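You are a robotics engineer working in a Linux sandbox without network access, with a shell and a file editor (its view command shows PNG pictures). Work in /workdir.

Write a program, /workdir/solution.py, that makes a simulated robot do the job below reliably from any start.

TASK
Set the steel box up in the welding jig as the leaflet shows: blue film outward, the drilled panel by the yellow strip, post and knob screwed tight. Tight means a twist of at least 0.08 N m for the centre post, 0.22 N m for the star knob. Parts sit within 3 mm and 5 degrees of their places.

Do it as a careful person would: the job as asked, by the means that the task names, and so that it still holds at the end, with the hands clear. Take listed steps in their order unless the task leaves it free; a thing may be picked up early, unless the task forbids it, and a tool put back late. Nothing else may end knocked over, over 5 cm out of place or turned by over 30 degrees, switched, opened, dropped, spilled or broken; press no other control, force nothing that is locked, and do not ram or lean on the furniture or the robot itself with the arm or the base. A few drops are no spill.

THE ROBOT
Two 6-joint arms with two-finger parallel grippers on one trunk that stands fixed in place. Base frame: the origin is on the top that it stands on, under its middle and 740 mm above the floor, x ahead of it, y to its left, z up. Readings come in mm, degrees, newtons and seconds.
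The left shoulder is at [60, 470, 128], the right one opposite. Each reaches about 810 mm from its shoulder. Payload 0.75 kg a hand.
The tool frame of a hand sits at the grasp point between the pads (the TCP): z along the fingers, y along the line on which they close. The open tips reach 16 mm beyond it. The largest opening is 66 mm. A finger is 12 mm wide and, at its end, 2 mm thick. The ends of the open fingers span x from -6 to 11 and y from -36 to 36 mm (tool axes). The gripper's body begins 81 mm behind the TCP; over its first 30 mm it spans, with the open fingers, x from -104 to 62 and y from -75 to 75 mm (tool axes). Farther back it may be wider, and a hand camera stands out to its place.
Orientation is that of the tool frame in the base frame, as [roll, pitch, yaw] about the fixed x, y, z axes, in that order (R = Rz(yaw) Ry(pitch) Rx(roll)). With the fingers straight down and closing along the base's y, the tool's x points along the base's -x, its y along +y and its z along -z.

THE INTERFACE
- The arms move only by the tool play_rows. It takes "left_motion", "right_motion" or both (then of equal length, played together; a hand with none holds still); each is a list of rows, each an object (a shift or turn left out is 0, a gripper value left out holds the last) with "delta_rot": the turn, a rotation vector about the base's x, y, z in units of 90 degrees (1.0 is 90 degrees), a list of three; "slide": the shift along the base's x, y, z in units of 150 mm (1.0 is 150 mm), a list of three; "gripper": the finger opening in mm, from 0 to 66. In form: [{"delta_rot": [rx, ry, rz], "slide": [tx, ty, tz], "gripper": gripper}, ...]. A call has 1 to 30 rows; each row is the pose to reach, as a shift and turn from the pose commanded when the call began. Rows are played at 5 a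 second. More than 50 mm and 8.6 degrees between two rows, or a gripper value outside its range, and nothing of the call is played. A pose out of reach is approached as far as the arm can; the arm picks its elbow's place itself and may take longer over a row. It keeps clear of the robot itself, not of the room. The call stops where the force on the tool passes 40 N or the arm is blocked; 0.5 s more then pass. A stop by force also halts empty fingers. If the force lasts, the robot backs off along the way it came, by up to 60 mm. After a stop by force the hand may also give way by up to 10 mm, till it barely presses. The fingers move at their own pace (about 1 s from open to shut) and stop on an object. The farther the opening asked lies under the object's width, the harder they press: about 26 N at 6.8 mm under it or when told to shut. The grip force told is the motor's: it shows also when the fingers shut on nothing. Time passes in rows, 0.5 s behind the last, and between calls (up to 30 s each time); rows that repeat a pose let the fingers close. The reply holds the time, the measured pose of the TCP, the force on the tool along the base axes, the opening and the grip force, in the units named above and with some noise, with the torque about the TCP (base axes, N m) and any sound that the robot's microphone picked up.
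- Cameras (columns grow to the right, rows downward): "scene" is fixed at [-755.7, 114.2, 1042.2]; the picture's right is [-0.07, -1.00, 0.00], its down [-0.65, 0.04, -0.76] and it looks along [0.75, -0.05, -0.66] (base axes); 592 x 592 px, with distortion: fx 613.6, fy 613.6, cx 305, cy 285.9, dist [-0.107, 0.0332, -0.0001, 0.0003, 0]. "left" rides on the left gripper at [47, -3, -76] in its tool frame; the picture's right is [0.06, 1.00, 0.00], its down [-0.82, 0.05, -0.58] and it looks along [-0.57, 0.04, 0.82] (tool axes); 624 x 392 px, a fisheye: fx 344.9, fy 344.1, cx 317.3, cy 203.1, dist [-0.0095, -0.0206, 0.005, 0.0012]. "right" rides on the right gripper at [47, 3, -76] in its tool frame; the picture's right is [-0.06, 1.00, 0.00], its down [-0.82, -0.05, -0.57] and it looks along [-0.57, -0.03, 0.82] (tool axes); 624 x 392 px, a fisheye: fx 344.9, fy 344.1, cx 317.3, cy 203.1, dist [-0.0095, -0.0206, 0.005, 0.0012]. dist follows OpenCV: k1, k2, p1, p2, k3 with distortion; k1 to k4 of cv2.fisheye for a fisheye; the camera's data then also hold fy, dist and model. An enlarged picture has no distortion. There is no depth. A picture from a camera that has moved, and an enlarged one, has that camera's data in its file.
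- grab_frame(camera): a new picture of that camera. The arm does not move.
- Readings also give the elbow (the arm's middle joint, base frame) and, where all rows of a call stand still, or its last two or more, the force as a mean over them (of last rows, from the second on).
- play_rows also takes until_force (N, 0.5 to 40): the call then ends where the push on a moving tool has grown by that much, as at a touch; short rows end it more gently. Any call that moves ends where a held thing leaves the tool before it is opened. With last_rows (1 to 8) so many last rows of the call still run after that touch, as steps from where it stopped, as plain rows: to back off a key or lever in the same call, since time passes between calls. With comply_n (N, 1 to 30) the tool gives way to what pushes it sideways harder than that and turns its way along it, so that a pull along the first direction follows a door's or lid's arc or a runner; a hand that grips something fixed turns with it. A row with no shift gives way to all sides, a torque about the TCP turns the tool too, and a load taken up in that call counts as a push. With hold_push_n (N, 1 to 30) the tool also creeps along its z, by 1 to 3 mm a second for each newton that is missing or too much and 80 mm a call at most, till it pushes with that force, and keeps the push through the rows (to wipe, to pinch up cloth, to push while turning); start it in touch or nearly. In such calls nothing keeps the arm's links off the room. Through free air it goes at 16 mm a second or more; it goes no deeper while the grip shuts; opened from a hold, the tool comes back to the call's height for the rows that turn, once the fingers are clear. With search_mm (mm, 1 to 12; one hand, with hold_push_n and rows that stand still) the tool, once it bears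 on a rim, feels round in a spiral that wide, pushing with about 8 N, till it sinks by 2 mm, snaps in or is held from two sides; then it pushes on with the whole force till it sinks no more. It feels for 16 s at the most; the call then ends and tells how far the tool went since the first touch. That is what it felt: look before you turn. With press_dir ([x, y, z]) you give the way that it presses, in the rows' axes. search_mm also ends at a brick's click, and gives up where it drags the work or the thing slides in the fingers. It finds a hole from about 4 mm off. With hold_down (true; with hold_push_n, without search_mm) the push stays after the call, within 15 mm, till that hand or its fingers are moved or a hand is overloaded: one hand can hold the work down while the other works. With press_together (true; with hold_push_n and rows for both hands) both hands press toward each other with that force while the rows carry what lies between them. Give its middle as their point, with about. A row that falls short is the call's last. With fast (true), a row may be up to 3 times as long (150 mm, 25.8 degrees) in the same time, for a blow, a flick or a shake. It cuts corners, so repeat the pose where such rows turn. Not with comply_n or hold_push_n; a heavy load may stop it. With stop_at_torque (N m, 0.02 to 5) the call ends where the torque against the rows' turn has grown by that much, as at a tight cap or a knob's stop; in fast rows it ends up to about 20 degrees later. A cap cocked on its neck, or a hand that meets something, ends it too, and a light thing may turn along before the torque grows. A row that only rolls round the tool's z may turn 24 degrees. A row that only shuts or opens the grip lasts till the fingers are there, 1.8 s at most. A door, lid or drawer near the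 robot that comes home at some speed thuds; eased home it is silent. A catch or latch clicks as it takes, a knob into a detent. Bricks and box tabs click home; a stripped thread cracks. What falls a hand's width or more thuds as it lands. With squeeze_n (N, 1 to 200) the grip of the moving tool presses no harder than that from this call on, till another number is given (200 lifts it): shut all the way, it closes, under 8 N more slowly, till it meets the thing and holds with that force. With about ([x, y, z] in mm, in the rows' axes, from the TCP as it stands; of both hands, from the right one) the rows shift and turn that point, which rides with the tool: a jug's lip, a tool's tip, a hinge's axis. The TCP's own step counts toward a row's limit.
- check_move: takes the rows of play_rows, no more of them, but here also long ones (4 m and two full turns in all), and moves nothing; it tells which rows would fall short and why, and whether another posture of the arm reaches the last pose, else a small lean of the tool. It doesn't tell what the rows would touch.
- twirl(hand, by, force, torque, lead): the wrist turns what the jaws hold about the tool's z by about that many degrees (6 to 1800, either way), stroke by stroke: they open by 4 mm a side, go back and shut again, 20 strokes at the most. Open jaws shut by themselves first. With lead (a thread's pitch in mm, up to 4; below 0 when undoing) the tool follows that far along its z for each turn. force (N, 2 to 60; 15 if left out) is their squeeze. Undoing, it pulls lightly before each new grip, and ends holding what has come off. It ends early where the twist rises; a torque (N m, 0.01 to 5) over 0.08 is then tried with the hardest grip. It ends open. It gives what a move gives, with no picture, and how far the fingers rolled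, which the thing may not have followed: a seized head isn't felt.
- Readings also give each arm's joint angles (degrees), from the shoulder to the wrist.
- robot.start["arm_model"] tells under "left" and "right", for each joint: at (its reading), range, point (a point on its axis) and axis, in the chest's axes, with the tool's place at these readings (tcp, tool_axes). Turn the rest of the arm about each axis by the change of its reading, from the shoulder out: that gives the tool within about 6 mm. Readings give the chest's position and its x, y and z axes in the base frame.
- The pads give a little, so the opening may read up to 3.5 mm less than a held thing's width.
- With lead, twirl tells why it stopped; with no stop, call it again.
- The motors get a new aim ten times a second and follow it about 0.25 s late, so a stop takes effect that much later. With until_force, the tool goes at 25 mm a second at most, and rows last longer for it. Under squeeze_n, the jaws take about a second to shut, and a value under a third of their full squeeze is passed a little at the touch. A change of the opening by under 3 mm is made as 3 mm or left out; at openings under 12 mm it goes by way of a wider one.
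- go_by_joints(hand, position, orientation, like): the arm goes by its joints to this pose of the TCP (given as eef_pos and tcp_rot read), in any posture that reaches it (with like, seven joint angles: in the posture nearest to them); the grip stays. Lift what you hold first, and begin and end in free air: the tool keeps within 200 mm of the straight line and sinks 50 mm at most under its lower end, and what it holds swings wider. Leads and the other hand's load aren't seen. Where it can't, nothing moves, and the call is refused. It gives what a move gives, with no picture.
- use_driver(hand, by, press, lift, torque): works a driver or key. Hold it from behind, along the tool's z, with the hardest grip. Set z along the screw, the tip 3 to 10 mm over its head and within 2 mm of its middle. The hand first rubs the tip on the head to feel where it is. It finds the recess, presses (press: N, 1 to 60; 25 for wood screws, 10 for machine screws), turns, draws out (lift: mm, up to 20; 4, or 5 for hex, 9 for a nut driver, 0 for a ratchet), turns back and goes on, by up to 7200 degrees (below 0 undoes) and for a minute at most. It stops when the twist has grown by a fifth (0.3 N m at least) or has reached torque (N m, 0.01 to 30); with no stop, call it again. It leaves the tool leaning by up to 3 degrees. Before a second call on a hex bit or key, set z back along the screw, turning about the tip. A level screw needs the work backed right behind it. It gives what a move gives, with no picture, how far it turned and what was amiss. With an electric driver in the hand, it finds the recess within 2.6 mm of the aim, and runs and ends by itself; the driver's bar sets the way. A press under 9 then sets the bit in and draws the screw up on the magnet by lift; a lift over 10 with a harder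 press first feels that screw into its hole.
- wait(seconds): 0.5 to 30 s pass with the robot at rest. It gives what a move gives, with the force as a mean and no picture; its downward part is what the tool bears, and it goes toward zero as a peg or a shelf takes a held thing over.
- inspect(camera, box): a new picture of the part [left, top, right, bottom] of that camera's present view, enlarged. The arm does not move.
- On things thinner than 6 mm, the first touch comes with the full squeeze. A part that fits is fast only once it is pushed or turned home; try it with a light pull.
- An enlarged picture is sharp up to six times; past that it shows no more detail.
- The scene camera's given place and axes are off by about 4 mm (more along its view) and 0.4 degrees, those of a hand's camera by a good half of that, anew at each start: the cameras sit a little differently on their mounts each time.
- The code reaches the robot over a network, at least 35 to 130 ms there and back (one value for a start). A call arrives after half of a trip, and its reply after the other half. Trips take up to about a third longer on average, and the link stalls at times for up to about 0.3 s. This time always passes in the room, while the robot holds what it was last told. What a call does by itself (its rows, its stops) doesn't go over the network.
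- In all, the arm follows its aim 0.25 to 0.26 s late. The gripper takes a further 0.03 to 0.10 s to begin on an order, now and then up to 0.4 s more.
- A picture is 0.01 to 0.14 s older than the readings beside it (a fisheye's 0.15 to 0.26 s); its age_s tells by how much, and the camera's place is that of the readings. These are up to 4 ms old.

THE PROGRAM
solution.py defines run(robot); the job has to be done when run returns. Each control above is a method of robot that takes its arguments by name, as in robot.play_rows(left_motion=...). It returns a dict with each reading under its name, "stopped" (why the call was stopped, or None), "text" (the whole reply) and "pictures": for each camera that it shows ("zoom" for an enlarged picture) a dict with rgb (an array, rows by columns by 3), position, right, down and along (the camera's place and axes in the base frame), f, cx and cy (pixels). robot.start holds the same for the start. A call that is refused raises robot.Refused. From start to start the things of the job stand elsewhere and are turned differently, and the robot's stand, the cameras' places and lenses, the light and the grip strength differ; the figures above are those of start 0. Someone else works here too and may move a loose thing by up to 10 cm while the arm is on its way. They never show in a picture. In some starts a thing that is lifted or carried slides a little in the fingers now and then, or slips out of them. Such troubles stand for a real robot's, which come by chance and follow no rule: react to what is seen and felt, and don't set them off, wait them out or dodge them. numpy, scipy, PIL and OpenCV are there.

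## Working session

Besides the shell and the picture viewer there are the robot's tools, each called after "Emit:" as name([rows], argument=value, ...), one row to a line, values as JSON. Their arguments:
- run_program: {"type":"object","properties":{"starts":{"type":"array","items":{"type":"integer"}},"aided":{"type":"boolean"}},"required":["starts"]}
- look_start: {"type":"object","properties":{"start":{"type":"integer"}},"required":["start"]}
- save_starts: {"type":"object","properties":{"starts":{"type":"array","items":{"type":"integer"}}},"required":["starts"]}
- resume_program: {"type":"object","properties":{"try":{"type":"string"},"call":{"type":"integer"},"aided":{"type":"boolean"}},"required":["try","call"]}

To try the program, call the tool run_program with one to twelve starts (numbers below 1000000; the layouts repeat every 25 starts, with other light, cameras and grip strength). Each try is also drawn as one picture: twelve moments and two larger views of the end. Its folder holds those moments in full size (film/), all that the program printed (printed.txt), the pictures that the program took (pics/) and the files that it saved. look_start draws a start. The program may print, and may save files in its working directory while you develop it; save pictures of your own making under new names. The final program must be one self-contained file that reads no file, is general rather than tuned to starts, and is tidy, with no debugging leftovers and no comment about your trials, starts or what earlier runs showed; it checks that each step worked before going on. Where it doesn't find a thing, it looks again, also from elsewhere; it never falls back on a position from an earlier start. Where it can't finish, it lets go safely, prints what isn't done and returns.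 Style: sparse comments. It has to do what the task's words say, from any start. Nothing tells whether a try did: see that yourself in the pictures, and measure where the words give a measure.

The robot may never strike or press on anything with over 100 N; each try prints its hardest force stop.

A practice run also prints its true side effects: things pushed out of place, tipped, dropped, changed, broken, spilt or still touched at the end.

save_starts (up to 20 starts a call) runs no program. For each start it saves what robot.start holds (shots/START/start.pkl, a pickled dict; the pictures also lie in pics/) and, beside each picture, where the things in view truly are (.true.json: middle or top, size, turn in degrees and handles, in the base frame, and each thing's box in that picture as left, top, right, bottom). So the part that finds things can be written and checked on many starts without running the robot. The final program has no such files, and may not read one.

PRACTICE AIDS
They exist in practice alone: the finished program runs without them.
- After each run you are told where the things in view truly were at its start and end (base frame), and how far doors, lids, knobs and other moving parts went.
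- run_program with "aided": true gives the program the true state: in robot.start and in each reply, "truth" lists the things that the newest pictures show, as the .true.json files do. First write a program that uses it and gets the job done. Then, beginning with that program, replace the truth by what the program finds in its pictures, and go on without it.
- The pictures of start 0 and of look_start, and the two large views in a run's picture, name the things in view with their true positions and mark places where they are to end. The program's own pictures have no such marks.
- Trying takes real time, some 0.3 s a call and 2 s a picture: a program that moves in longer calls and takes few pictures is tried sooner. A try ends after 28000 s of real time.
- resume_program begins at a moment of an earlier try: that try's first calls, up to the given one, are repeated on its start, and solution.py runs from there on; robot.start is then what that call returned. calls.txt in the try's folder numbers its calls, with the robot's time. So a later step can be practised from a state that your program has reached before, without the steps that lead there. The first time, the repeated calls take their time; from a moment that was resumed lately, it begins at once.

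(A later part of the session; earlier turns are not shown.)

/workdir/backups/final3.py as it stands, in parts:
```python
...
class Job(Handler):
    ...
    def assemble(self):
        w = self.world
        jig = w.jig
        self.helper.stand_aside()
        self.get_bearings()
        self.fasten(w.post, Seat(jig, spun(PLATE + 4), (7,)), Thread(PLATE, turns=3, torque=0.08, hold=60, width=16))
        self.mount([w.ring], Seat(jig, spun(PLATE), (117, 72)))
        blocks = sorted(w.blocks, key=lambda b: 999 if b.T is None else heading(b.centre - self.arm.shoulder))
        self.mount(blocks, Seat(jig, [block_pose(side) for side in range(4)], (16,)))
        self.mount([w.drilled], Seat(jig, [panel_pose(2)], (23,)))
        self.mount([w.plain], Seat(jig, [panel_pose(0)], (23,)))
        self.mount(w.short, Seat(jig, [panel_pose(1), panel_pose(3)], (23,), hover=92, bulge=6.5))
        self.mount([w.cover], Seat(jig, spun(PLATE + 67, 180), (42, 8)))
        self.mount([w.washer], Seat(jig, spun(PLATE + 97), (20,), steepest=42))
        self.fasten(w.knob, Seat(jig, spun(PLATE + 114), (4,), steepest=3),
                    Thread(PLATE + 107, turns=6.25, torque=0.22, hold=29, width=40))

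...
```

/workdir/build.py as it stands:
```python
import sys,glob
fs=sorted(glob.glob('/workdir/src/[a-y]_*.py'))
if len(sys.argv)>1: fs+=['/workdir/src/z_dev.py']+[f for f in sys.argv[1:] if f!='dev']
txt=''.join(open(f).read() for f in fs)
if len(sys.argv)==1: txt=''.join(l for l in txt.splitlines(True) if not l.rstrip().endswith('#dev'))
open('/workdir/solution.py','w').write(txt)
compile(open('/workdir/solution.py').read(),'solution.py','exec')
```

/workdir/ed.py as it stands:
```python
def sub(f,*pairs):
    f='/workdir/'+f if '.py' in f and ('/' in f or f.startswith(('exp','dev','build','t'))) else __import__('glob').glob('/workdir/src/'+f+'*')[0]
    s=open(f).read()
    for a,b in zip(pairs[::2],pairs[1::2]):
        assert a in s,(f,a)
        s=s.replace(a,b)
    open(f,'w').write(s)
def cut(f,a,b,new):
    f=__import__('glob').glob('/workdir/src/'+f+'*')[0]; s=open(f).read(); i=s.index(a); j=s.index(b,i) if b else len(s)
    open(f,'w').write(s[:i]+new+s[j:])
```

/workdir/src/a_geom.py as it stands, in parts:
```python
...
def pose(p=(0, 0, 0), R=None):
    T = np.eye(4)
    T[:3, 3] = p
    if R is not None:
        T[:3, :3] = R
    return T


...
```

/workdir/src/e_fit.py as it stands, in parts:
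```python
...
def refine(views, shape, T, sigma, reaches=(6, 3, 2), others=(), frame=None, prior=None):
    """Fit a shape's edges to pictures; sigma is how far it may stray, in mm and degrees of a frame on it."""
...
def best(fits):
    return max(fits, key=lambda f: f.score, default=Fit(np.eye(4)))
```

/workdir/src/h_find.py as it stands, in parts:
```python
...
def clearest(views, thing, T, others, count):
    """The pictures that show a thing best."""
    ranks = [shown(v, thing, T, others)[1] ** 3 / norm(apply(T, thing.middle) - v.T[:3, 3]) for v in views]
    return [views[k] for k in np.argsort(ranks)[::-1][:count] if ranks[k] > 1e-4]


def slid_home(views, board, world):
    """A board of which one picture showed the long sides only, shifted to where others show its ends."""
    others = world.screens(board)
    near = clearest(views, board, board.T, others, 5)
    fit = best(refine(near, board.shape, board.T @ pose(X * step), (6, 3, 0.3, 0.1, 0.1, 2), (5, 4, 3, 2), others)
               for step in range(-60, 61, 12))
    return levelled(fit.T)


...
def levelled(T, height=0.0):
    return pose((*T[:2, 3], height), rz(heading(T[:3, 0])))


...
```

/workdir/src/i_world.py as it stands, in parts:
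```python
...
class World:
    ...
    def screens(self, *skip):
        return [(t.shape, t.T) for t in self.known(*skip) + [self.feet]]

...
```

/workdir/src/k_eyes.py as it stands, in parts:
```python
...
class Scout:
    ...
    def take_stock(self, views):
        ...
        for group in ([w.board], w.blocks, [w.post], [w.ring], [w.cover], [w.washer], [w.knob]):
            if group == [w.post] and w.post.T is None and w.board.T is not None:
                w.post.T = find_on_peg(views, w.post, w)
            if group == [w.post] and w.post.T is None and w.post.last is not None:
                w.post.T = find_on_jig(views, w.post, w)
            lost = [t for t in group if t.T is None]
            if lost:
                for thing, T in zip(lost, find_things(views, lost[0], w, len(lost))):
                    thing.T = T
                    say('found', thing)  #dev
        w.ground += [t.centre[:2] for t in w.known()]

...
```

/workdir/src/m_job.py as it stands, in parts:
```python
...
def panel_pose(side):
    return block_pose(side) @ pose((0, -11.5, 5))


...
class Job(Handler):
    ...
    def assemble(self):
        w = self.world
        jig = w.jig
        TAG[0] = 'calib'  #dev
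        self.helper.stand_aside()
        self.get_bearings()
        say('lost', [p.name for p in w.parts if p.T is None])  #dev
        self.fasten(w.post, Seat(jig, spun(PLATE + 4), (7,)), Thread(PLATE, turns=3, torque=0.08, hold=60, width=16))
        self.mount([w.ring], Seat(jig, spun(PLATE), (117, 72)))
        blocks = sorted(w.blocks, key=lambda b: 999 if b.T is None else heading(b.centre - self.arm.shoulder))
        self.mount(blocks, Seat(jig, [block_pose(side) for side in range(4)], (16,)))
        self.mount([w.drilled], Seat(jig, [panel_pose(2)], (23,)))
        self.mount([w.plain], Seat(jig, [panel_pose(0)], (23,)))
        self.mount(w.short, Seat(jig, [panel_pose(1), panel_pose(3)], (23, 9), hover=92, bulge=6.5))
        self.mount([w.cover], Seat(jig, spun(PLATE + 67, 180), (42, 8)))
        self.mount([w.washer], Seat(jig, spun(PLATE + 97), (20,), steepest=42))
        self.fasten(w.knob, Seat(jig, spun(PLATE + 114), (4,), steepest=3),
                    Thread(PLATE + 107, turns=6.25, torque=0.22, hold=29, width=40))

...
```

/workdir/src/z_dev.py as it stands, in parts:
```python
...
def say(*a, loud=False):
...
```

```bash
cd /workdir; python3 - <<'E'
from ed import *
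sub('h_find', '''def slid_home(views, board, world):
    """A board of which one picture showed the long sides only, shifted to where others show its ends."""
    others = world.screens(board)
    near = clearest(views, board, board.T, others, 5)
    fit = best(refine(near, board.shape, board.T @ pose(X * step), (6, 3, 0.3, 0.1, 0.1, 2), (5, 4, 3, 2), others)
               for step in range(-60, 61, 12))
    return levelled(fit.T)
''', '''def fit_lengthwise(views, board, T, others):
    """Slide a board along itself to where the pictures show its ends; its long sides fit anywhere."""
    near = clearest(views, board, T, others, 5)
    return best(refine(near, board.shape, T @ pose(X * step), (6, 3, 0.3, 0.1, 0.1, 2), (5, 4, 3, 2), others)
                for step in sorted(range(-60, 61, 12), key=abs)).T
''')
sub('k_eyes', '''                    thing.T = T
                    say('found', thing)''', '''                    thing.T = fit_lengthwise(views, thing, T, w.screens(thing)) if thing is w.board else T
                    say('found', thing)''')
E
grep -n "def best" -A3 src/e_fit.py; grep -n "def screens" -A5 src/i_world.py; for s in 239 244 247; do echo == $s; grep "at gate 9 \|landed\|short" runs/077_start$s/say.txt | grep -A3 "at gate 9 " | cut -c1-120; done; python3 build.py dev
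```

```text
129:def best_shift(view, shape, T, reach, others=(), blur=1.5):
130-    """The shift in the picture at which the shape's edges match best: (score, from, to)."""
131-    _, uv, normals = outline(view, shape, T, others)
132-    if len(uv) < 8:
--
172:def best(fits):
173-    return max(fits, key=lambda f: f.score, default=Fit(np.eye(4)))
99:    def screens(self, *skip):
100-        return [(t.shape, t.T) for t in self.known(*skip) + [self.feet]]
101-
102-    def tops(self, thing):
103-        """What a thing may come to lie on, with the heights."""
104-        tops = [(self.board, 12.0), (self.jig, FEET + PLATE)]
== 239
669 v82 at gate 9 0 0 [0.3 0.1 0.2 -0.5 0.0 -0.0]
   HELD short side panel [262.0 196.0 57.0] y-45 t2
   HELD short side panel [262.0 196.0 57.0] y-45 t2
672 v84 in hand short panel 0.87 78 [-0.4 0.0 0.8 0.3 0.0 0.1]
--
723 v93 at gate 9 0 0 [0.2 0.2 -0.1 0.1 0.2 0.2]
   HELD short side panel [369.0 304.0 67.0] y135 t1
   HELD short side panel [369.0 304.0 67.0] y135 t1
726 v95 in hand short panel 0.84 151 [-0.3 -0.2 1.2 0.5 -1.5 -0.3]
729 v95 at gate 9 0 0 [0.1 -0.1 0.4 0.5 -0.3 -0.2]
   HELD short side panel [369.0 305.0 67.0] y135 t1
   HELD short side panel [369.0 305.0 67.0] y135 t1
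739 v97 in hand short panel 0.82 148 [-0.1 0.0 -0.1 0.0 -0.7 0.1]
747 v97 at gate 9 0 0.90 [-0.3 0.5 0.4 0.6 -0.2 -0.1]
   HELD short side panel [370.0 305.0 57.0] y135 t1
   HELD short side panel [370.0 305.0 57.0] y135 t1
750 v99 in hand short panel 0.82 148 [-0.1 0.1 -0.1 0.5 -0.3 0.2]
== 244
666 v80 at gate 9 0 0 [-0.1 0.1 -0.9 0.2 0.1 -0.2]
   HELD short side panel [262.0 196.0 69.0] y-45 t0
   HELD short side panel [262.0 196.0 69.0] y-45 t0
675 v82 in hand short panel 0.84 92 [0.0 0.0 0.2 0.4 -0.2 -0.0]
680 v82 at gate 9 0 0 [0.2 -0.4 -0.9 -0.2 -0.6 -0.1]
   HELD short side panel [262.0 196.0 69.0] y-45 t1
   HELD short side panel [262.0 196.0 69.0] y-45 t1
688 v84 in hand short panel 0.82 99 [-0.1 0.1 -0.1 0.2 -0.1 0.1]
698 v84 at gate 9 0 0.90 [0.2 -0.6 -1.6 -0.6 -1.2 0.1]
   HELD short side panel [262.0 197.0 56.0] y-45 t1
   HELD short side panel [262.0 197.0 56.0] y-45 t1
703 v86 in hand short panel 0.88 92 [-0.7 -0.1 0.3 0.2 -0.1 0.1]
--
760 v95 at gate 9 0 0 [0.3 -0.2 -1.1 -0.1 -0.2 -0.2]
   HELD short side panel [369.0 305.0 57.0] y135 t1
   HELD short side panel [369.0 305.0 57.0] y135 t1
764 v97 in hand short panel 0.95 176 [0.1 0.1 0.2 -0.1 -0.1 0.0]
== 247
684 v83 at gate 9 0 0 [0.4 0.1 -1.3 0.2 0.1 0.3]
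   HELD short side panel [405.0 340.0 56.0] y135 t1
   HELD short side panel [405.0 340.0 56.0] y135 t1
689 v85 in hand short panel 0.86 129 [-0.0 -0.1 -0.0 0.0 0.1 0.2]
--
747 v94 at gate 9 0 0 [-0.3 0.2 -0.8 0.4 -0.0 -0.2]
   HELD short side panel [299.0 230.0 66.0] y-45 t2
   HELD short side panel [299.0 230.0 66.0] y-45 t2
754 v96 in hand short panel 0.78 100 [-1.0 -0.0 0.4 1.7 -1.5 -0.0]
762 v96 at gate 9 0 0 [0.2 0.5 -0.2 0.0 0.4 0.2]
   HELD short side panel [297.0 230.0 68.0] y-45 t3
   HELD short side panel [297.0 230.0 68.0] y-45 t4
765 v98 in hand short panel 0.77 106 [0.1 0.2 0.3 0.1 -0.3 0.2]
775 v98 at gate 9 0 0.90 [-0.1 0.5 -1.1 -0.2 0.6 -0.1]
   HELD short side panel [297.0 232.0 67.0] y-45 t3
   HELD short side panel [297.0 232.0 67.0] y-45 t3
786 v100 in hand short panel 0.87 145 [0.4 0.1 -0.4 -0.4 -1.7 -0.1]
794 v100 at gate 9 0 -0.90 [0.0 0.5 -0.2 -0.6 0.8 0.4]
   HELD short side panel [297.0 232.0 56.0] y-45 t2
   HELD short side panel [297.0 232.0 56.0] y-45 t2
805 v102 in hand short panel 0.83 125 [-0.0 -0.1 0.1 -0.1 -0.1 0.4]
```

```bash
cd /workdir; python3 - <<'E'
from ed import *
sub('m_job', "panel_pose(3)], (23, 9), hover=92", "panel_pose(3)], (23,), hover=92")
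E
python3 build.py dev; diff -r src backups/22 | grep -c '^[<>]'
```

```text
9
```

Emit:
run_program(starts=[248,249,250,251,252,253,254,255,256,257], aided=true)

```text
start 248: the program ran to its end; ended at 1324 s after 893 calls; force stops 0; side effects: none; picture: runs/078_start248/film.png
truly, at the start (base frame, mm): slotted block middle [112.0, 258.0, 14.0], turned -35.0 degrees; drilled side panel middle [454.0, 570.0, 45.0], turned -41.0 degrees; slotted block middle [225.0, 380.0, 14.0], turned -104.0 degrees; short side panel middle [424.0, 536.0, 45.0], turned -41.0 degrees; slotted block middle [227.0, 69.0, 14.0], turned 99.0 degrees; long side panel middle [484.0, 605.0, 45.0], turned -41.0 degrees; slotted block middle [411.0, 126.0, 14.0], turned 42.0 degrees; short side panel middle [394.0, 501.0, 45.0], turned -41.0 degrees; purge ring middle [745.0, 332.0, 7.0], turned -158.0 degrees; top cover middle [83.0, -123.0, 15.0], turned -124.0 degrees; thrust washer middle [529.0, 485.0, 14.0], turned 160.0 degrees; centre post middle [613.0, 518.0, 70.0], turned -135.0 degrees; star knob middle [471.0, 378.0, 18.0], turned -31.0 degrees; panel rack middle [439.0, 553.0, 14.0], turned -131.0 degrees; peg board middle [560.0, 465.0, 12.0], turned -135.0 degrees
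truly, at the end (base frame, mm): slotted block middle [253.0, 189.0, 30.0], turned -45.0 degrees; drilled side panel middle [279.0, 287.0, 56.0], turned -135.0 degrees; slotted block middle [270.0, 295.0, 30.0], turned -135.0 degrees; short side panel middle [261.0, 198.0, 56.0], turned -45.0 degrees; slotted block middle [377.0, 313.0, 30.0], turned 136.0 degrees; slotted block middle [359.0, 207.0, 30.0], turned 45.0 degrees; short side panel middle [369.0, 305.0, 56.0], turned 135.0 degrees; top cover middle [316.0, 251.0, 98.0], turned -135.0 degrees; thrust washer middle [315.0, 251.0, 118.0], turned -74.0 degrees; centre post middle [315.0, 251.0, 75.0], turned 74.0 degrees; star knob middle [315.0, 251.0, 135.0], turned 51.0 degrees; leaflet middle [573.0, 36.0, 133.0], turned -137.0 degrees; panel rack middle [439.0, 553.0, 14.0], turned -131.0 degrees; peg board middle [560.0, 465.0, 12.0], turned -135.0 degrees
The centre post is tight, at 0.23 N m.
Another try is needed: the washer cannot be taken where it lies.
Another try is needed: the washer does not go in.
The star knob is tight, at 0.56 N m.
1320 v121 DONE
real 1319 s, sim 1324 s, cpu 337 s, peak 332 MB

start 249: the program ran to its end; ended at 1328 s after 880 calls; force stops 0; side effects: none; picture: runs/078_start249/film.png
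truly, at the start (base frame, mm): slotted block middle [106.0, 293.0, 14.0], turned -144.0 degrees; drilled side panel middle [366.0, 445.0, 45.0], turned -32.0 degrees; slotted block middle [120.0, -22.0, 14.0], turned 103.0 degrees; short side panel middle [342.0, 406.0, 45.0], turned -32.0 degrees; slotted block middle [54.0, 69.0, 14.0], turned -46.0 degrees; long side panel middle [391.0, 484.0, 45.0], turned -32.0 degrees; slotted block middle [189.0, 16.0, 14.0], turned 137.0 degrees; short side panel middle [317.0, 367.0, 45.0], turned -32.0 degrees; purge ring middle [731.0, 378.0, 7.0], turned 64.0 degrees; top cover middle [82.0, -238.0, 15.0], turned 94.0 degrees; thrust washer middle [551.0, 352.0, 17.0], turned -126.0 degrees; centre post middle [608.0, 348.0, 70.0], turned -156.0 degrees; star knob middle [443.0, 214.0, 12.0], turned 141.0 degrees; panel rack middle [354.0, 426.0, 14.0], turned -122.0 degrees; peg board middle [540.0, 317.0, 12.0], turned -156.0 degrees
truly, at the end (base frame, mm): slotted block middle [200.0, 224.0, 30.0], turned -134.0 degrees; drilled side panel middle [209.0, 216.0, 56.0], turned -135.0 degrees; slotted block middle [288.0, 136.0, 30.0], turned 45.0 degrees; short side panel middle [298.0, 233.0, 56.0], turned 135.0 degrees; slotted block middle [306.0, 242.0, 30.0], turned 136.0 degrees; slotted block middle [182.0, 118.0, 30.0], turned -45.0 degrees; short side panel middle [190.0, 126.0, 56.0], turned -45.0 degrees; purge ring middle [245.0, 180.0, 23.0], turned -73.0 degrees; top cover middle [245.0, 179.0, 98.0], turned 45.0 degrees; thrust washer middle [243.0, 180.0, 118.0], turned 68.0 degrees; centre post middle [244.0, 180.0, 75.0], turned 83.0 degrees; star knob middle [244.0, 180.0, 135.0], turned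 -78.0 degrees; leaflet middle [497.0, -5.0, 133.0], turned -140.0 degrees; panel rack middle [354.0, 426.0, 14.0], turned -122.0 degrees; peg board middle [539.0, 317.0, 12.0], turned -156.0 degrees
The centre post is tight, at 0.15 N m.
Another try is needed: the cover cannot be taken where it lies.
The star knob is tight, at 0.39 N m.
1325 v122 DONE
real 1222 s, sim 1328 s, cpu 182 s, peak 334 MB

start 250: the program ran to its end; ended at 1358 s after 933 calls; force stops 0; side effects: none; picture: runs/078_start250/film.png
truly, at the start (base frame, mm): slotted block middle [422.0, 146.0, 14.0], turned -1.0 degrees; drilled side panel middle [454.0, 492.0, 45.0], turned -62.0 degrees; slotted block middle [344.0, 56.0, 14.0], turned -148.0 degrees; short side panel middle [413.0, 470.0, 45.0], turned -62.0 degrees; slotted block middle [92.0, 115.0, 14.0], turned 55.0 degrees; long side panel middle [495.0, 513.0, 45.0], turned -62.0 degrees; slotted block middle [214.0, 63.0, 14.0], turned -154.0 degrees; short side panel middle [373.0, 449.0, 45.0], turned -62.0 degrees; purge ring middle [659.0, 492.0, 7.0], turned 42.0 degrees; top cover middle [153.0, -81.0, 15.0], turned -31.0 degrees; thrust washer middle [778.0, 344.0, 5.0], turned 162.0 degrees; centre post middle [584.0, 421.0, 70.0], turned -106.0 degrees; star knob middle [528.0, 199.0, 12.0], turned 160.0 degrees; panel rack middle [434.0, 481.0, 14.0], turned -152.0 degrees; peg board middle [563.0, 349.0, 12.0], turned -106.0 degrees; leaflet middle [601.0, 101.0, 133.0], turned -137.0 degrees
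truly, at the end (base frame, mm): slotted block middle [271.0, 295.0, 30.0], turned -135.0 degrees; drilled side panel middle [279.0, 288.0, 56.0], turned -135.0 degrees; slotted block middle [359.0, 207.0, 30.0], turned 46.0 degrees; short side panel middle [261.0, 198.0, 56.0], turned -45.0 degrees; slotted block middle [253.0, 189.0, 30.0], turned -45.0 degrees; long side panel middle [350.0, 215.0, 56.0], turned 46.0 degrees; short side panel middle [368.0, 304.0, 56.0], turned 135.0 degrees; top cover middle [314.0, 251.0, 98.0], turned 45.0 degrees; thrust washer middle [314.0, 252.0, 118.0], turned 118.0 degrees; centre post middle [315.0, 251.0, 75.0], turned -100.0 degrees; star knob middle [315.0, 251.0, 135.0], turned 49.0 degrees; panel rack middle [433.0, 481.0, 14.0], turned -152.0 degrees; leaflet middle [601.0, 101.0, 133.0], turned -137.0 degrees; peg board middle [563.0, 349.0, 12.0], turned -106.0 degrees
The centre post is tight, at 0.16 N m.
Another try is needed: the arm was stopped on its way.
The slotted block has slipped out of the fingers.
Another try is needed: the short panel does not go home.
The star knob is tight, at 0.38 N m.
1355 v126 DONE
real 1205 s, sim 1358 s, cpu 162 s, peak 334 MB

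start 251: the program ran to its end; ended at 1212 s after 846 calls; force stops 0; side effects: none; picture: runs/078_start251/film.png
truly, at the start (base frame, mm): slotted block middle [187.0, 156.0, 14.0], turned 118.0 degrees; drilled side panel middle [518.0, 503.0, 45.0], turned -38.0 degrees; slotted block middle [357.0, 157.0, 14.0], turned 110.0 degrees; short side panel middle [490.0, 466.0, 45.0], turned -38.0 degrees; slotted block middle [457.0, 232.0, 14.0], turned 146.0 degrees; long side panel middle [547.0, 539.0, 45.0], turned -38.0 degrees; slotted block middle [86.0, 54.0, 14.0], turned -88.0 degrees; short side panel middle [462.0, 430.0, 45.0], turned -38.0 degrees; purge ring middle [668.0, 338.0, 7.0], turned 56.0 degrees; top cover middle [254.0, -26.0, 15.0], turned 135.0 degrees; thrust washer middle [707.0, 671.0, 5.0], turned 132.0 degrees; centre post middle [696.0, 479.0, 70.0], turned -139.0 degrees; star knob middle [538.0, 365.0, 15.0], turned 174.0 degrees; leaflet middle [544.0, 93.0, 133.0], turned -135.0 degrees; panel rack middle [504.0, 484.0, 14.0], turned -128.0 degrees; peg board middle [639.0, 430.0, 12.0], turned -139.0 degrees
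truly, at the end (base frame, mm): slotted block middle [253.0, 260.0, 30.0], turned -45.0 degrees; drilled side panel middle [279.0, 358.0, 56.0], turned -135.0 degrees; slotted block middle [359.0, 277.0, 30.0], turned 45.0 degrees; short side panel middle [261.0, 268.0, 56.0], turned -45.0 degrees; slotted block middle [270.0, 366.0, 30.0], turned -135.0 degrees; long side panel middle [351.0, 285.0, 56.0], turned 45.0 degrees; slotted block middle [376.0, 383.0, 30.0], turned 135.0 degrees; short side panel middle [368.0, 375.0, 56.0], turned 135.0 degrees; top cover middle [315.0, 322.0, 98.0], turned -136.0 degrees; thrust washer middle [315.0, 321.0, 118.0], turned -6.0 degrees; centre post middle [315.0, 322.0, 75.0], turned -78.0 degrees; star knob middle [315.0, 322.0, 135.0], turned -156.0 degrees; panel rack middle [504.0, 484.0, 14.0], turned -128.0 degrees; leaflet middle [544.0, 93.0, 133.0], turned -135.0 degrees; peg board middle [641.0, 433.0, 12.0], turned -138.0 degrees
The centre post is tight, at 0.23 N m.
Another try is needed: the cover does not go home.
The star knob is tight, at 0.33 N m.
1208 v115 DONE
real 1059 s, sim 1212 s, cpu 116 s, peak 332 MB

start 252: the program ran to its end; ended at 1028 s after 738 calls; force stops 0; side effects: none; picture: runs/078_start252/film.png
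truly, at the start (base frame, mm): slotted block middle [143.0, 144.0, 14.0], turned 154.0 degrees; drilled side panel middle [471.0, 532.0, 45.0], turned -51.0 degrees; slotted block middle [143.0, 330.0, 14.0], turned -62.0 degrees; short side panel middle [435.0, 503.0, 45.0], turned -51.0 degrees; slotted block middle [350.0, 53.0, 14.0], turned 105.0 degrees; long side panel middle [507.0, 561.0, 45.0], turned -51.0 degrees; slotted block middle [256.0, 4.0, 14.0], turned -145.0 degrees; short side panel middle [399.0, 474.0, 45.0], turned -51.0 degrees; purge ring middle [597.0, 296.0, 19.0], turned 17.0 degrees; top cover middle [151.0, -164.0, 15.0], turned 131.0 degrees; thrust washer middle [706.0, 468.0, 5.0], turned 83.0 degrees; centre post middle [636.0, 364.0, 70.0], turned -133.0 degrees; star knob middle [517.0, 197.0, 12.0], turned 18.0 degrees; panel rack middle [453.0, 517.0, 14.0], turned -141.0 degrees
truly, at the end (base frame, mm): slotted block middle [377.0, 313.0, 30.0], turned 135.0 degrees; drilled side panel middle [279.0, 287.0, 56.0], turned -135.0 degrees; slotted block middle [253.0, 189.0, 30.0], turned -45.0 degrees; short side panel middle [261.0, 197.0, 56.0], turned -45.0 degrees; slotted block middle [359.0, 207.0, 30.0], turned 46.0 degrees; slotted block middle [271.0, 295.0, 30.0], turned -134.0 degrees; short side panel middle [369.0, 304.0, 56.0], turned 135.0 degrees; purge ring middle [314.0, 251.0, 23.0], turned -147.0 degrees; top cover middle [315.0, 249.0, 98.0], turned -135.0 degrees; thrust washer middle [315.0, 250.0, 118.0], turned -8.0 degrees; centre post middle [315.0, 251.0, 75.0], turned 106.0 degrees; star knob middle [315.0, 251.0, 135.0], turned 169.0 degrees; peg board middle [585.0, 309.0, 12.0], turned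 -133.0 degrees; leaflet middle [511.0, -26.0, 133.0], turned -137.0 degrees; panel rack middle [451.0, 517.0, 14.0], turned -141.0 degrees
The centre post is tight, at 0.22 N m.
The star knob is tight, at 0.37 N m.
1025 v103 DONE
real 863 s, sim 1028 s, cpu 74 s, peak 331 MB

start 253: the program ran to its end; ended at 1196 s after 798 calls; force stops 0; side effects: none; picture: runs/078_start253/film.png
truly, at the start (base frame, mm): slotted block middle [98.0, 278.0, 14.0], turned -42.0 degrees; drilled side panel middle [451.0, 522.0, 45.0], turned -13.0 degrees; slotted block middle [109.0, -14.0, 14.0], turned 42.0 degrees; short side panel middle [441.0, 477.0, 45.0], turned -13.0 degrees; slotted block middle [330.0, 13.0, 14.0], turned 176.0 degrees; long side panel middle [462.0, 566.0, 45.0], turned -13.0 degrees; slotted block middle [45.0, 168.0, 14.0], turned -44.0 degrees; short side panel middle [431.0, 432.0, 45.0], turned -13.0 degrees; purge ring middle [619.0, 539.0, 7.0], turned 156.0 degrees; top cover middle [38.0, -165.0, 15.0], turned 126.0 degrees; thrust washer middle [453.0, 154.0, 5.0], turned 62.0 degrees; centre post middle [647.0, 306.0, 70.0], turned -137.0 degrees; star knob middle [489.0, 210.0, 16.0], turned 136.0 degrees; panel rack middle [446.0, 499.0, 14.0], turned -103.0 degrees; peg board middle [592.0, 255.0, 12.0], turned -137.0 degrees
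truly, at the end (base frame, mm): slotted block middle [341.0, 277.0, 30.0], turned 135.0 degrees; drilled side panel middle [244.0, 252.0, 56.0], turned -135.0 degrees; slotted block middle [218.0, 154.0, 30.0], turned -45.0 degrees; short side panel middle [334.0, 269.0, 56.0], turned 135.0 degrees; slotted block middle [236.0, 260.0, 30.0], turned -135.0 degrees; long side panel middle [316.0, 179.0, 56.0], turned 44.0 degrees; slotted block middle [324.0, 171.0, 30.0], turned 45.0 degrees; short side panel middle [225.0, 162.0, 56.0], turned -45.0 degrees; top cover middle [280.0, 215.0, 98.0], turned 45.0 degrees; thrust washer middle [280.0, 216.0, 118.0], turned -29.0 degrees; centre post middle [279.0, 216.0, 75.0], turned 102.0 degrees; star knob middle [279.0, 216.0, 135.0], turned 177.0 degrees; leaflet middle [551.0, 4.0, 133.0], turned -135.0 degrees; peg board middle [592.0, 255.0, 12.0], turned -137.0 degrees; panel rack middle [446.0, 499.0, 14.0], turned -103.0 degrees
The centre post is tight, at 0.24 N m.
Another try is needed: the short panel does not go home.
The star knob is tight, at 0.34 N m.
1192 v115 DONE
real 1027 s, sim 1196 s, cpu 114 s, peak 329 MB

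start 254: the program ran to its end; ended at 1421 s after 934 calls; force stops 0; side effects: none; picture: runs/078_start254/film.png
truly, at the start (base frame, mm): slotted block middle [415.0, 94.0, 14.0], turned -9.0 degrees; drilled side panel middle [436.0, 515.0, 45.0], turned -15.0 degrees; slotted block middle [132.0, 108.0, 14.0], turned -178.0 degrees; short side panel middle [425.0, 470.0, 45.0], turned -15.0 degrees; slotted block middle [91.0, 268.0, 14.0], turned -124.0 degrees; long side panel middle [448.0, 559.0, 45.0], turned -15.0 degrees; slotted block middle [287.0, 26.0, 14.0], turned 46.0 degrees; short side panel middle [413.0, 426.0, 45.0], turned -15.0 degrees; purge ring middle [477.0, 160.0, 7.0], turned -47.0 degrees; top cover middle [239.0, -116.0, 15.0], turned 153.0 degrees; thrust washer middle [707.0, 299.0, 5.0], turned -58.0 degrees; centre post middle [624.0, 491.0, 70.0], turned -108.0 degrees; star knob middle [544.0, 264.0, 12.0], turned 147.0 degrees; panel rack middle [430.0, 492.0, 14.0], turned -105.0 degrees; peg board middle [601.0, 420.0, 12.0], turned -108.0 degrees
truly, at the end (base frame, mm): slotted block middle [359.0, 207.0, 30.0], turned 45.0 degrees; drilled side panel middle [279.0, 287.0, 56.0], turned -136.0 degrees; slotted block middle [377.0, 313.0, 30.0], turned 135.0 degrees; short side panel middle [260.0, 197.0, 56.0], turned -45.0 degrees; slotted block middle [271.0, 295.0, 30.0], turned -135.0 degrees; slotted block middle [253.0, 189.0, 30.0], turned -45.0 degrees; short side panel middle [369.0, 304.0, 56.0], turned 135.0 degrees; purge ring middle [315.0, 251.0, 23.0], turned 119.0 degrees; top cover middle [315.0, 250.0, 98.0], turned 44.0 degrees; thrust washer middle [315.0,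 250.0, 118.0], turned 179.0 degrees; centre post middle [315.0, 251.0, 75.0], turned 80.0 degrees; star knob middle [315.0, 251.0, 135.0], turned -6.0 degrees; panel rack middle [430.0, 492.0, 14.0], turned -105.0 degrees; leaflet middle [567.0, 30.0, 133.0], turned -136.0 degrees; peg board middle [601.0, 420.0, 12.0], turned -108.0 degrees
133 v25 TROUBLE not in place centre post
Another try is needed: the centre post cannot be taken where it lies.
Another try is needed: the centre post does not come free.
The centre post has slipped out of the fingers.
Another try is needed: the centre post was missed.
The centre post is tight, at 0.17 N m.
The star knob is tight, at 0.37 N m.
1417 v138 DONE
real 1284 s, sim 1421 s, cpu 238 s, peak 330 MB

start 255: the program ran to its end; ended at 1134 s after 730 calls; force stops 0; side effects: none; picture: runs/078_start255/film.png
truly, at the start (base frame, mm): slotted block middle [203.0, 406.0, 14.0], turned -89.0 degrees; drilled side panel middle [428.0, 522.0, 45.0], turned -60.0 degrees; slotted block middle [-19.0, 141.0, 14.0], turned -122.0 degrees; short side panel middle [388.0, 499.0, 45.0], turned -60.0 degrees; slotted block middle [116.0, 93.0, 14.0], turned -173.0 degrees; long side panel middle [467.0, 545.0, 45.0], turned -60.0 degrees; slotted block middle [301.0, 34.0, 14.0], turned 32.0 degrees; short side panel middle [348.0, 476.0, 45.0], turned -60.0 degrees; purge ring middle [506.0, 348.0, 19.0], turned -161.0 degrees; top cover middle [220.0, -129.0, 15.0], turned 164.0 degrees; thrust washer middle [675.0, 471.0, 5.0], turned -16.0 degrees; centre post middle [617.0, 426.0, 70.0], turned -146.0 degrees; star knob middle [672.0, 286.0, 12.0], turned 169.0 degrees; panel rack middle [408.0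, 510.0, 14.0], turned -150.0 degrees; peg board middle [555.0, 384.0, 12.0], turned -146.0 degrees
truly, at the end (base frame, mm): slotted block middle [271.0, 295.0, 30.0], turned -135.0 degrees; drilled side panel middle [279.0, 288.0, 56.0], turned -135.0 degrees; slotted block middle [358.0, 207.0, 30.0], turned 46.0 degrees; short side panel middle [261.0, 198.0, 56.0], turned -45.0 degrees; slotted block middle [377.0, 313.0, 30.0], turned 135.0 degrees; slotted block middle [253.0, 190.0, 30.0], turned -45.0 degrees; short side panel middle [369.0, 305.0, 56.0], turned 135.0 degrees; top cover middle [314.0, 251.0, 98.0], turned 45.0 degrees; thrust washer middle [314.0, 252.0, 118.0], turned -136.0 degrees; centre post middle [315.0, 251.0, 75.0], turned 80.0 degrees; star knob middle [315.0, 251.0, 135.0], turned 61.0 degrees; leaflet middle [541.0, 22.0, 133.0], turned -136.0 degrees; panel rack middle [408.0, 510.0, 14.0], turned -150.0 degrees; peg board middle [555.0, 384.0, 12.0], turned -146.0 degrees
The centre post is tight, at 0.23 N m.
The star knob is tight, at 0.36 N m.
1130 v106 DONE
real 1031 s, sim 1134 s, cpu 139 s, peak 332 MB

start 256: the program ran to its end; ended at 1202 s after 822 calls; force stops 0; side effects: none; picture: runs/078_start256/film.png
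truly, at the start (base frame, mm): slotted block middle [0.0, 231.0, 14.0], turned -45.0 degrees; drilled side panel middle [422.0, 399.0, 45.0], turned -38.0 degrees; slotted block middle [318.0, 20.0, 14.0], turned 129.0 degrees; short side panel middle [394.0, 362.0, 45.0], turned -38.0 degrees; slotted block middle [66.0, 64.0, 14.0], turned -60.0 degrees; long side panel middle [451.0, 435.0, 45.0], turned -38.0 degrees; slotted block middle [134.0, -9.0, 14.0], turned -112.0 degrees; short side panel middle [366.0, 326.0, 45.0], turned -38.0 degrees; purge ring middle [733.0, 383.0, 7.0], turned -113.0 degrees; top cover middle [135.0, -196.0, 15.0], turned 78.0 degrees; thrust washer middle [490.0, 551.0, 5.0], turned -117.0 degrees; centre post middle [625.0, 359.0, 70.0], turned -148.0 degrees; star knob middle [453.0, 203.0, 12.0], turned 14.0 degrees; panel rack middle [408.0, 380.0, 14.0], turned -128.0 degrees; peg board middle [561.0, 320.0, 12.0], turned -148.0 degrees
truly, at the end (base frame, mm): slotted block middle [182.0, 118.0, 30.0], turned -45.0 degrees; drilled side panel middle [208.0, 216.0, 56.0], turned -135.0 degrees; slotted block middle [200.0, 225.0, 30.0], turned -134.0 degrees; slotted block middle [288.0, 136.0, 30.0], turned 45.0 degrees; long side panel middle [280.0, 144.0, 56.0], turned 44.0 degrees; short side panel middle [190.0, 127.0, 56.0], turned -45.0 degrees; top cover middle [244.0, 181.0, 98.0], turned 44.0 degrees; thrust washer middle [245.0, 180.0, 118.0], turned -44.0 degrees; centre post middle [244.0, 180.0, 75.0], turned 91.0 degrees; star knob middle [244.0, 180.0, 135.0], turned -70.0 degrees; panel rack middle [408.0, 380.0, 14.0], turned -128.0 degrees; leaflet middle [521.0, -5.0, 133.0], turned -133.0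 degrees; peg board middle [561.0, 319.0, 12.0], turned -148.0 degrees
The centre post is tight, at 0.16 N m.
Another try is needed: the arm was stopped.
Another try is needed: the cover does not go home.
The star knob is tight, at 0.34 N m.
1198 v111 DONE
real 1099 s, sim 1202 s, cpu 145 s, peak 332 MB

start 257: the program ran to its end; ended at 1273 s after 807 calls; force stops 0; side effects: none; picture: runs/078_start257/film.png
truly, at the start (base frame, mm): slotted block middle [124.0, 119.0, 14.0], turned -98.0 degrees; drilled side panel middle [429.0, 510.0, 45.0], turned -35.0 degrees; slotted block middle [201.0, 82.0, 14.0], turned 44.0 degrees; short side panel middle [402.0, 472.0, 45.0], turned -35.0 degrees; slotted block middle [257.0, 29.0, 14.0], turned 71.0 degrees; long side panel middle [455.0, 548.0, 45.0], turned -35.0 degrees; slotted block middle [0.0, 188.0, 14.0], turned 63.0 degrees; short side panel middle [376.0, 434.0, 45.0], turned -35.0 degrees; purge ring middle [462.0, 380.0, 7.0], turned 41.0 degrees; top cover middle [215.0, -154.0, 15.0], turned 80.0 degrees; thrust washer middle [686.0, 494.0, 5.0], turned 6.0 degrees; centre post middle [629.0, 428.0, 70.0], turned -145.0 degrees; star knob middle [663.0, 279.0, 12.0], turned -124.0 degrees; panel rack middle [415.0, 491.0, 14.0], turned -125.0 degrees; peg board middle [567.0, 386.0, 12.0], turned -145.0 degrees; leaflet middle [495.0, 36.0, 133.0], turned -131.0 degrees
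truly, at the end (base frame, mm): drilled side panel middle [279.0, 288.0, 56.0], turned -135.0 degrees; slotted block middle [252.0, 189.0, 30.0], turned -45.0 degrees; short side panel middle [261.0, 197.0, 56.0], turned -45.0 degrees; slotted block middle [271.0, 295.0, 30.0], turned -134.0 degrees; slotted block middle [359.0, 207.0, 30.0], turned 45.0 degrees; short side panel middle [369.0, 305.0, 56.0], turned 135.0 degrees; top cover middle [315.0, 252.0, 98.0], turned 45.0 degrees; thrust washer middle [315.0, 252.0, 118.0], turned -56.0 degrees; centre post middle [315.0, 251.0, 75.0], turned 79.0 degrees; star knob middle [315.0, 251.0, 135.0], turned 126.0 degrees; leaflet middle [495.0, 36.0, 133.0], turned -131.0 degrees; panel rack middle [415.0, 491.0, 14.0], turned -125.0 degrees; peg board middle [566.0, 386.0, 12.0], turned -145.0 degrees
The centre post is tight, at 0.20 N m.
Another try is needed: the arm was stopped on its way.
The slotted block has slipped out of the fingers.
493 v48 TROUBLE not in place slotted block
The star knob is tight, at 0.35 N m.
1269 v116 DONE
real 1132 s, sim 1273 s, cpu 156 s, peak 332 MB
```

```bash
cd /workdir; mkdir -p backups/23; cp src/* backups/23/; awk '/plan centre post/{f=1} f{print} /MOUNTED centre post/{exit}' runs/078_start254/say.txt | grep -v "creep\| go [0-9]\|anchor\|review peg\|review slotted\|learn" | cut -c1-170 | head -90
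```

```text
56 v18 plan centre post(624,500,68.9 t0 y-0) cost 1.4 width 16 opening 32 lean 7  [3.3 53.2 44.2 -3.2 75.7 4.9]
91 v19 review centre post(624,500,68.9 t0 y-0) 0.83 322 [-0.0 0.1 1.5 -0.8 0.3 0.0]
95 v19 at grip [0.3 -0.3 0.7 -0.3 0.2 0.0]
97 v19 gripped 14.80 [0.8 -0.0 2.2 -0.3 -0.0 0.0]
98 v19 lifted [0.3 -0.2 -0.8 0.1 0.2 0.2] 14.80
   TRUTH centre post [329.0 258.0 72.0] y117 t25
104 v20 in hand centre post 0.74 85 [-15.1 -0.6 36.7 -2.3 -20.7 0.1]
   HELD centre post [340.0 274.0 94.0] y121 t45
111 v21 in hand centre post 0.70 72 [6.0 0.1 2.8 0.7 -0.5 0.2]
116 v21 at gate 7 0 0 [0.2 -0.3 -0.6 -0.0 0.2 -0.2]
   HELD centre post [336.0 270.0 85.0] y121 t46
118 v22 in hand centre post 0.77 80 [0.0 -0.2 0.0 -0.2 -0.1 -0.0]
118 v22 landed -1.90 [-0.1 0.4 -2.0 -1.0 0.2 0.3]
   TRUTH centre post [335.0 210.0 24.0] y-48 t90
123 v23 check centre post 1 0.07 6 [0.2 -0.1 0.0 0.0 0.0 -0.0] loose 0.11 10 [2.7 -1.9 -0.3 -1.4 -1.9 0.0]
129 v24 check centre post 1 0.00 1 [0.2 0.7 -0.0 -0.0 0.0 0.0] loose 0.09 33 [-4.8 2.2 6.4 -0.6 3.6 -0.0]
133 v25 check centre post 1 0.00 0 [0.1 -0.1 0.0 -0.0 -0.0 -0.0] loose 0.15 59 [5.2 -2.2 8.2 -4.1 -3.0 0.0]
133 v25 TROUBLE not in place centre post
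146 v28 found centre post(631,199,46.2 t132 y84)
146 v28 plan centre post(631,199,46.2 t132 y84) cost 9.1 width 16 opening 32 lean 57 BOLD 1.0 [-15.5 47.9 75.9 -84.8 31.3 -14.2]
183 v29 review centre post(631,199,46.2 t132 y84) 0.21 65 [11.7 -46.7 74.3 -99.6 -93.7 -33.7]
183 v29 review washer(710,310,4.4 t0 y0) 0.83 130 [-2.2 0.0 0.1 0.1 -0.2 0.0]
183 v29 found centre post(1055,137,9.4 t90 y-9)
183 v29 TROUBLE the centre post cannot be taken where it lies
183 v29 recover 32.00 False
229 v40 plan centre post(341,216,23.8 t90 y46) cost 6.2 width 16 opening 25 lean 37  [-25.7 35.3 92.3 -37.1 74.4 133.4]
245 v41 review centre post(341,216,23.8 t90 y46) 0.78 204 [-4.2 3.3 104.8 175.9 -1.6 7.2]
245 v41 plan centre post(333,209,23.3 t95 y28) cost 6.3 width 16 opening 32 lean 42  [-63.5 33.1 98.8 42.2 68.7 -130.0]
259 v42 review centre post(333,209,23.3 t95 y28) 0.90 285 [4.6 -0.8 -9.4 -0.3 -4.7 -1.2]
259 v42 review purge ring(481,167,6.4 t0 y0) 0.85 199 [0.7 0.2 0.1 0.2 -0.6 0.0]
259 v42 plan centre post(339,216,24.3 t90 y-137) cost 6.7 width 16 opening 32 lean 44  [-63.7 35.0 98.3 43.9 70.6 48.9]
269 v43 review centre post(339,216,24.3 t90 y-137) 0.89 311 [0.1 0.9 0.1 0.1 -0.2 0.0]
269 v43 review purge ring(482,167,6.5 t1 y0) 0.80 187 [-0.1 -0.8 0.2 -0.0 -0.2 -0.0]
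275 v43 at grip [0.5 0.1 -0.5 -0.2 -0.1 0.1]
276 v43 gripped 14.80 [0.6 -0.0 -0.5 -0.1 -0.0 -0.0]
278 v43 REPLY stopped in row 5 (left hand): the held thing left the tool; the commanded pose is now the measured one stopped in row 5 (left hand): the held thing left the
278 v43 TROUBLE the centre post does not come free
281 v43 recover 25.90 False
   TRUTH centre post [346.0 198.0 24.0] y133 t90
298 v46 plan centre post(350,205,23.7 t90 y-136) cost 6.6 width 16 opening 50 lean 42 BOLD 1.0 [-61.4 35.5 94.8 41.9 70.0 -127.0]
323 v47 review centre post(350,205,23.7 t90 y-136) 0.84 231 [-0.8 -1.0 0.9 -0.8 -0.1 0.0]
323 v47 review purge ring(482,166,6.6 t1 y0) 0.84 197 [-0.8 1.2 0.0 0.1 -0.0 0.0]
332 v47 at grip [-0.5 -0.4 0.2 -0.1 -0.4 0.3]
337 v47 gripped 23.40 [-3.8 3.9 0.9 1.3 0.1 0.4]
340 v47 TROUBLE the centre post was missed
340 v47 recover 50.40 False
343 v47 plan centre post(349,204,24.6 t90 y44) cost 6.2 width 16 opening 50 lean 39 BOLD 1.0 [-61.2 35.2 94.5 39.3 69.1 53.9]
   TRUTH centre post [346.0 198.0 24.0] y135 t90
358 v48 review centre post(349,204,24.6 t90 y44) 0.78 257 [0.2 -0.2 0.8 -0.5 2.6 -90.0]
358 v48 review purge ring(481,168,6.6 t1 y-0) 0.80 185 [0.3 -1.1 0.0 -0.0 0.0 0.0]
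358 v48 plan centre post(350,203,26.8 t88 y-44) cost 5.1 width 16 opening 32 lean 19  [-49.5 21.0 107.7 20.1 40.2 68.3]
370 v49 review centre post(350,203,26.8 t88 y-44) 0.77 209 [-0.1 -0.2 -0.1 -0.1 -0.4 -0.0]
370 v49 review purge ring(481,167,6.7 t1 y0) 0.74 134 [0.5 -0.1 0.0 -0.1 -0.1 -0.0]
382 v49 at grip [-0.2 -0.7 -0.3 -0.6 0.2 -0.2]
384 v49 gripped 14.80 [-1.6 -1.6 -1.5 -0.8 0.4 -0.6]
386 v49 lifted [0.4 -0.9 0.1 0.2 0.1 -0.6] 14.80
   HELD centre post [224.0 83.0 28.0] y-165 t92
390 v50 in hand centre post 0.69 162 [4.6 -0.1 1.8 -0.2 0.0 0.5]
400 v50 plan centre post(231,86,9.3 t90 y-28) cost 6.8 width 16 opening 32 lean 37  [-68.0 59.3 51.5 2.2 106.6 7.8]
   TRUTH centre post [230.0 79.0 8.0] y-165 t90
401 v51 review centre post(231,86,9.3 t90 y-28) 0.80 279 [1.3 3.7 4.4 -1.6 -1.6 90.0]
401 v51 plan centre post(236,82,10.1 t88 y15) cost 5.6 width 16 opening 32 lean 35  [-67.6 58.7 51.8 2.2 104.9 8.2]
409 v52 review centre post(236,82,10.1 t88 y15) 0.89 307 [0.2 0.0 -0.0 0.1 0.0 0.0]
416 v52 at grip [0.7 0.4 -0.1 -0.1 0.2 -0.1]
418 v52 gripped 14.80 [-0.2 -0.0 -0.3 0.1 0.1 -0.3]
419 v52 lifted [-0.4 0.1 -0.8 0.1 0.1 -0.4] 14.80
   HELD centre post [313.0 250.0 107.0] y79 t2
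425 v53 in hand centre post 0.84 218 [-0.8 -0.3 3.3 -0.0 0.3 0.1]
   HELD centre post [316.0 252.0 89.0] y78 t2
430 v54 in hand centre post 0.78 202 [-0.1 0.2 -0.1 0.5 0.2 0.4]
434 v54 at gate 7 0 0 [-0.2 0.1 0.7 -0.3 -0.5 0.2]
   HELD centre post [315.0 252.0 90.0] y79 t2
440 v55 in hand centre post 0.82 212 [0.0 0.2 0.0 1.2 0.4 0.6]
446 v55 at gate 7 0 0 [0.1 0.4 -0.9 -0.4 -0.2 -0.2]
   HELD centre post [317.0 251.0 90.0] y80 t2
452 v56 in hand centre post 0.78 202 [-2.8 0.3 -1.2 0.3 4.1 -0.3]
454 v56 at gate 7 0 0.90 [0.1 -0.4 -0.2 -0.6 0.0 -0.3]
   HELD centre post [315.0 251.0 78.0] y79 t0
459 v57 in hand centre post 0.73 190 [-0.0 -0.2 0.1 0.2 0.3 0.9]
459 v57 landed 1.10 [0.4 -0.1 0.8 -0.2 0.2 -0.8]
   TRUTH centre post [315.0 251.0 78.0] y79 t0
464 v58 check centre post 1 0.73 217 [-0.1 -0.3 -0.7 -0.3 -0.0 -0.0] loose 0.76 225 [1.9 -0.5 -1.6 -0.5 0.9 0.0]
464 v58 MOUNTED centre post
```

```bash
cd /workdir; awk '/MOUNTED cover/{f=1} f{print} /MOUNTED washer/{exit}' runs/078_start248/say.txt | grep -v "creep\| go [0-9]\|anchor\|learn" | cut -c1-170 | head -70
```

```text
710 v94 MOUNTED cover
710 v94 TROUBLE the washer cannot be taken where it lies
710 v94 recover 33.60 False
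756 v97 found washer(529,473,16.4 t0 y0)
756 v97 plan washer(529,473,16.4 t0 y0) cost 1.9 width 30 opening 46 lean 7  [2.3 37.7 80.6 -2.6 57.2 52.7]
762 v98 review washer(529,473,16.4 t0 y0) 0.86 130 [3.1 -1.9 0.7 -36.5 -38.7 -2.3]
762 v98 review peg board(561,452,4.9 t0 y44) 0.98 172 [0.4 0.1 -0.1 0.2 -0.1 -0.2]
762 v98 review star knob(471,368,17.6 t90 y-32) 0.63 119 [-0.9 -0.0 0.1 -0.0 2.6 -0.0]
762 v98 plan washer(529,473,15.1 t53 y12) cost 2.7 width 30 opening 46 lean 24  [10.8 36.1 87.9 -26.1 51.6 -113.8]
770 v99 review washer(529,473,15.1 t53 y12) 0.92 143 [-0.6 -0.0 -0.8 1.4 1.9 0.0]
770 v99 review peg board(561,452,4.9 t0 y44) 0.62 100 [-0.5 -0.1 0.3 0.2 -0.1 -0.1]
770 v99 review star knob(471,368,17.6 t90 y-29) 0.81 203 [0.4 -0.1 0.6 -0.2 -1.8 0.1]
779 v99 at grip [0.1 0.3 0.7 0.4 -0.7 0.3]
780 v99 gripped 28.80 [-0.4 0.5 0.5 0.5 -0.6 0.1]
782 v99 lifted [-1.4 -0.4 0.3 -0.0 -0.1 -0.1] 28.80
   HELD thrust washer [315.0 250.0 161.0] y-28 t1
788 v100 in hand washer 0.82 102 [0.8 -0.5 -1.2 -0.1 -0.1 0.0]
   HELD thrust washer [317.0 250.0 139.0] y-29 t1
792 v101 in hand washer 0.80 101 [-0.0 0.1 0.0 -0.3 0.1 0.2]
796 v101 at gate 20 0 0 [-0.3 0.0 -0.6 -0.7 -0.2 0.2]
   HELD thrust washer [316.0 251.0 140.0] y-28 t2
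800 v102 in hand washer 0.79 99 [-0.4 -0.0 0.3 -0.0 2.7 -0.0]
803 v102 at gate 20 0 0 [-0.1 0.2 -0.8 0.2 -0.3 -0.0]
   HELD thrust washer [316.0 252.0 139.0] y-28 t2
814 v103 in hand washer 0.87 109 [-0.6 0.2 -0.3 0.8 2.5 -0.6]
824 v103 at gate 20 0 0.90 [0.8 0.5 -0.2 0.3 -0.5 0.3]
   HELD thrust washer [316.0 250.0 139.0] y-28 t1
831 v104 in hand washer 0.88 110 [0.1 -0.1 0.0 -0.1 -0.1 0.1]
833 v104 at gate 20 0 -0.90 [0.0 -0.3 -0.0 -0.4 -0.3 -0.0]
   HELD thrust washer [317.0 250.0 140.0] y-28 t3
842 v105 in hand washer 0.86 108 [-0.5 -0.1 -0.3 -0.6 3.5 0.4]
848 v105 at gate 20 1.20 0 [-0.0 0.1 -0.5 0.0 0.1 0.1]
   HELD thrust washer [316.0 250.0 140.0] y-28 t1
854 v106 in hand washer 0.87 109 [0.1 -0.2 0.0 -0.2 -0.0 0.2]
860 v106 at gate 20 -1.20 0 [0.1 0.4 0.1 -0.3 0.1 0.0]
862 v106 TROUBLE the washer does not go in
863 v106 recover 28.80 True
   HELD thrust washer [317.0 249.0 163.0] y-26 t4
864 v107 in hand washer 0.82 102 [-1.2 0.3 0.7 0.6 4.1 -0.5]
   HELD thrust washer [316.0 253.0 158.0] y-72 t0
869 v108 in hand washer 0.85 106 [0.5 0.1 0.1 0.2 0.1 -0.2]
   HELD thrust washer [316.0 251.0 140.0] y-72 t1
873 v109 in hand washer 0.91 114 [0.1 -0.1 -0.1 -0.4 -0.1 0.4]
882 v109 at gate 20 0 0 [0.3 -0.1 1.4 -0.3 -0.1 -0.1]
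   HELD thrust washer [315.0 250.0 142.0] y-73 t1
886 v110 in hand washer 0.88 111 [0.0 -0.1 -0.1 -0.5 -0.2 0.4]
889 v110 at gate 20 0 0 [0.1 0.3 -1.0 -0.8 -0.4 0.1]
893 v110 landed 0.60 [-0.0 -0.1 0.6 -0.3 0.9 -0.4]
   TRUTH thrust washer [315.0 250.0 118.0] y-73 t0
897 v111 check washer 1 0.94 128 [-0.0 0.1 0.6 0.0 -0.2 0.0] loose 0.94 128 [-0.7 0.1 1.2 -0.0 -1.1 0.0]
897 v111 MOUNTED washer
```

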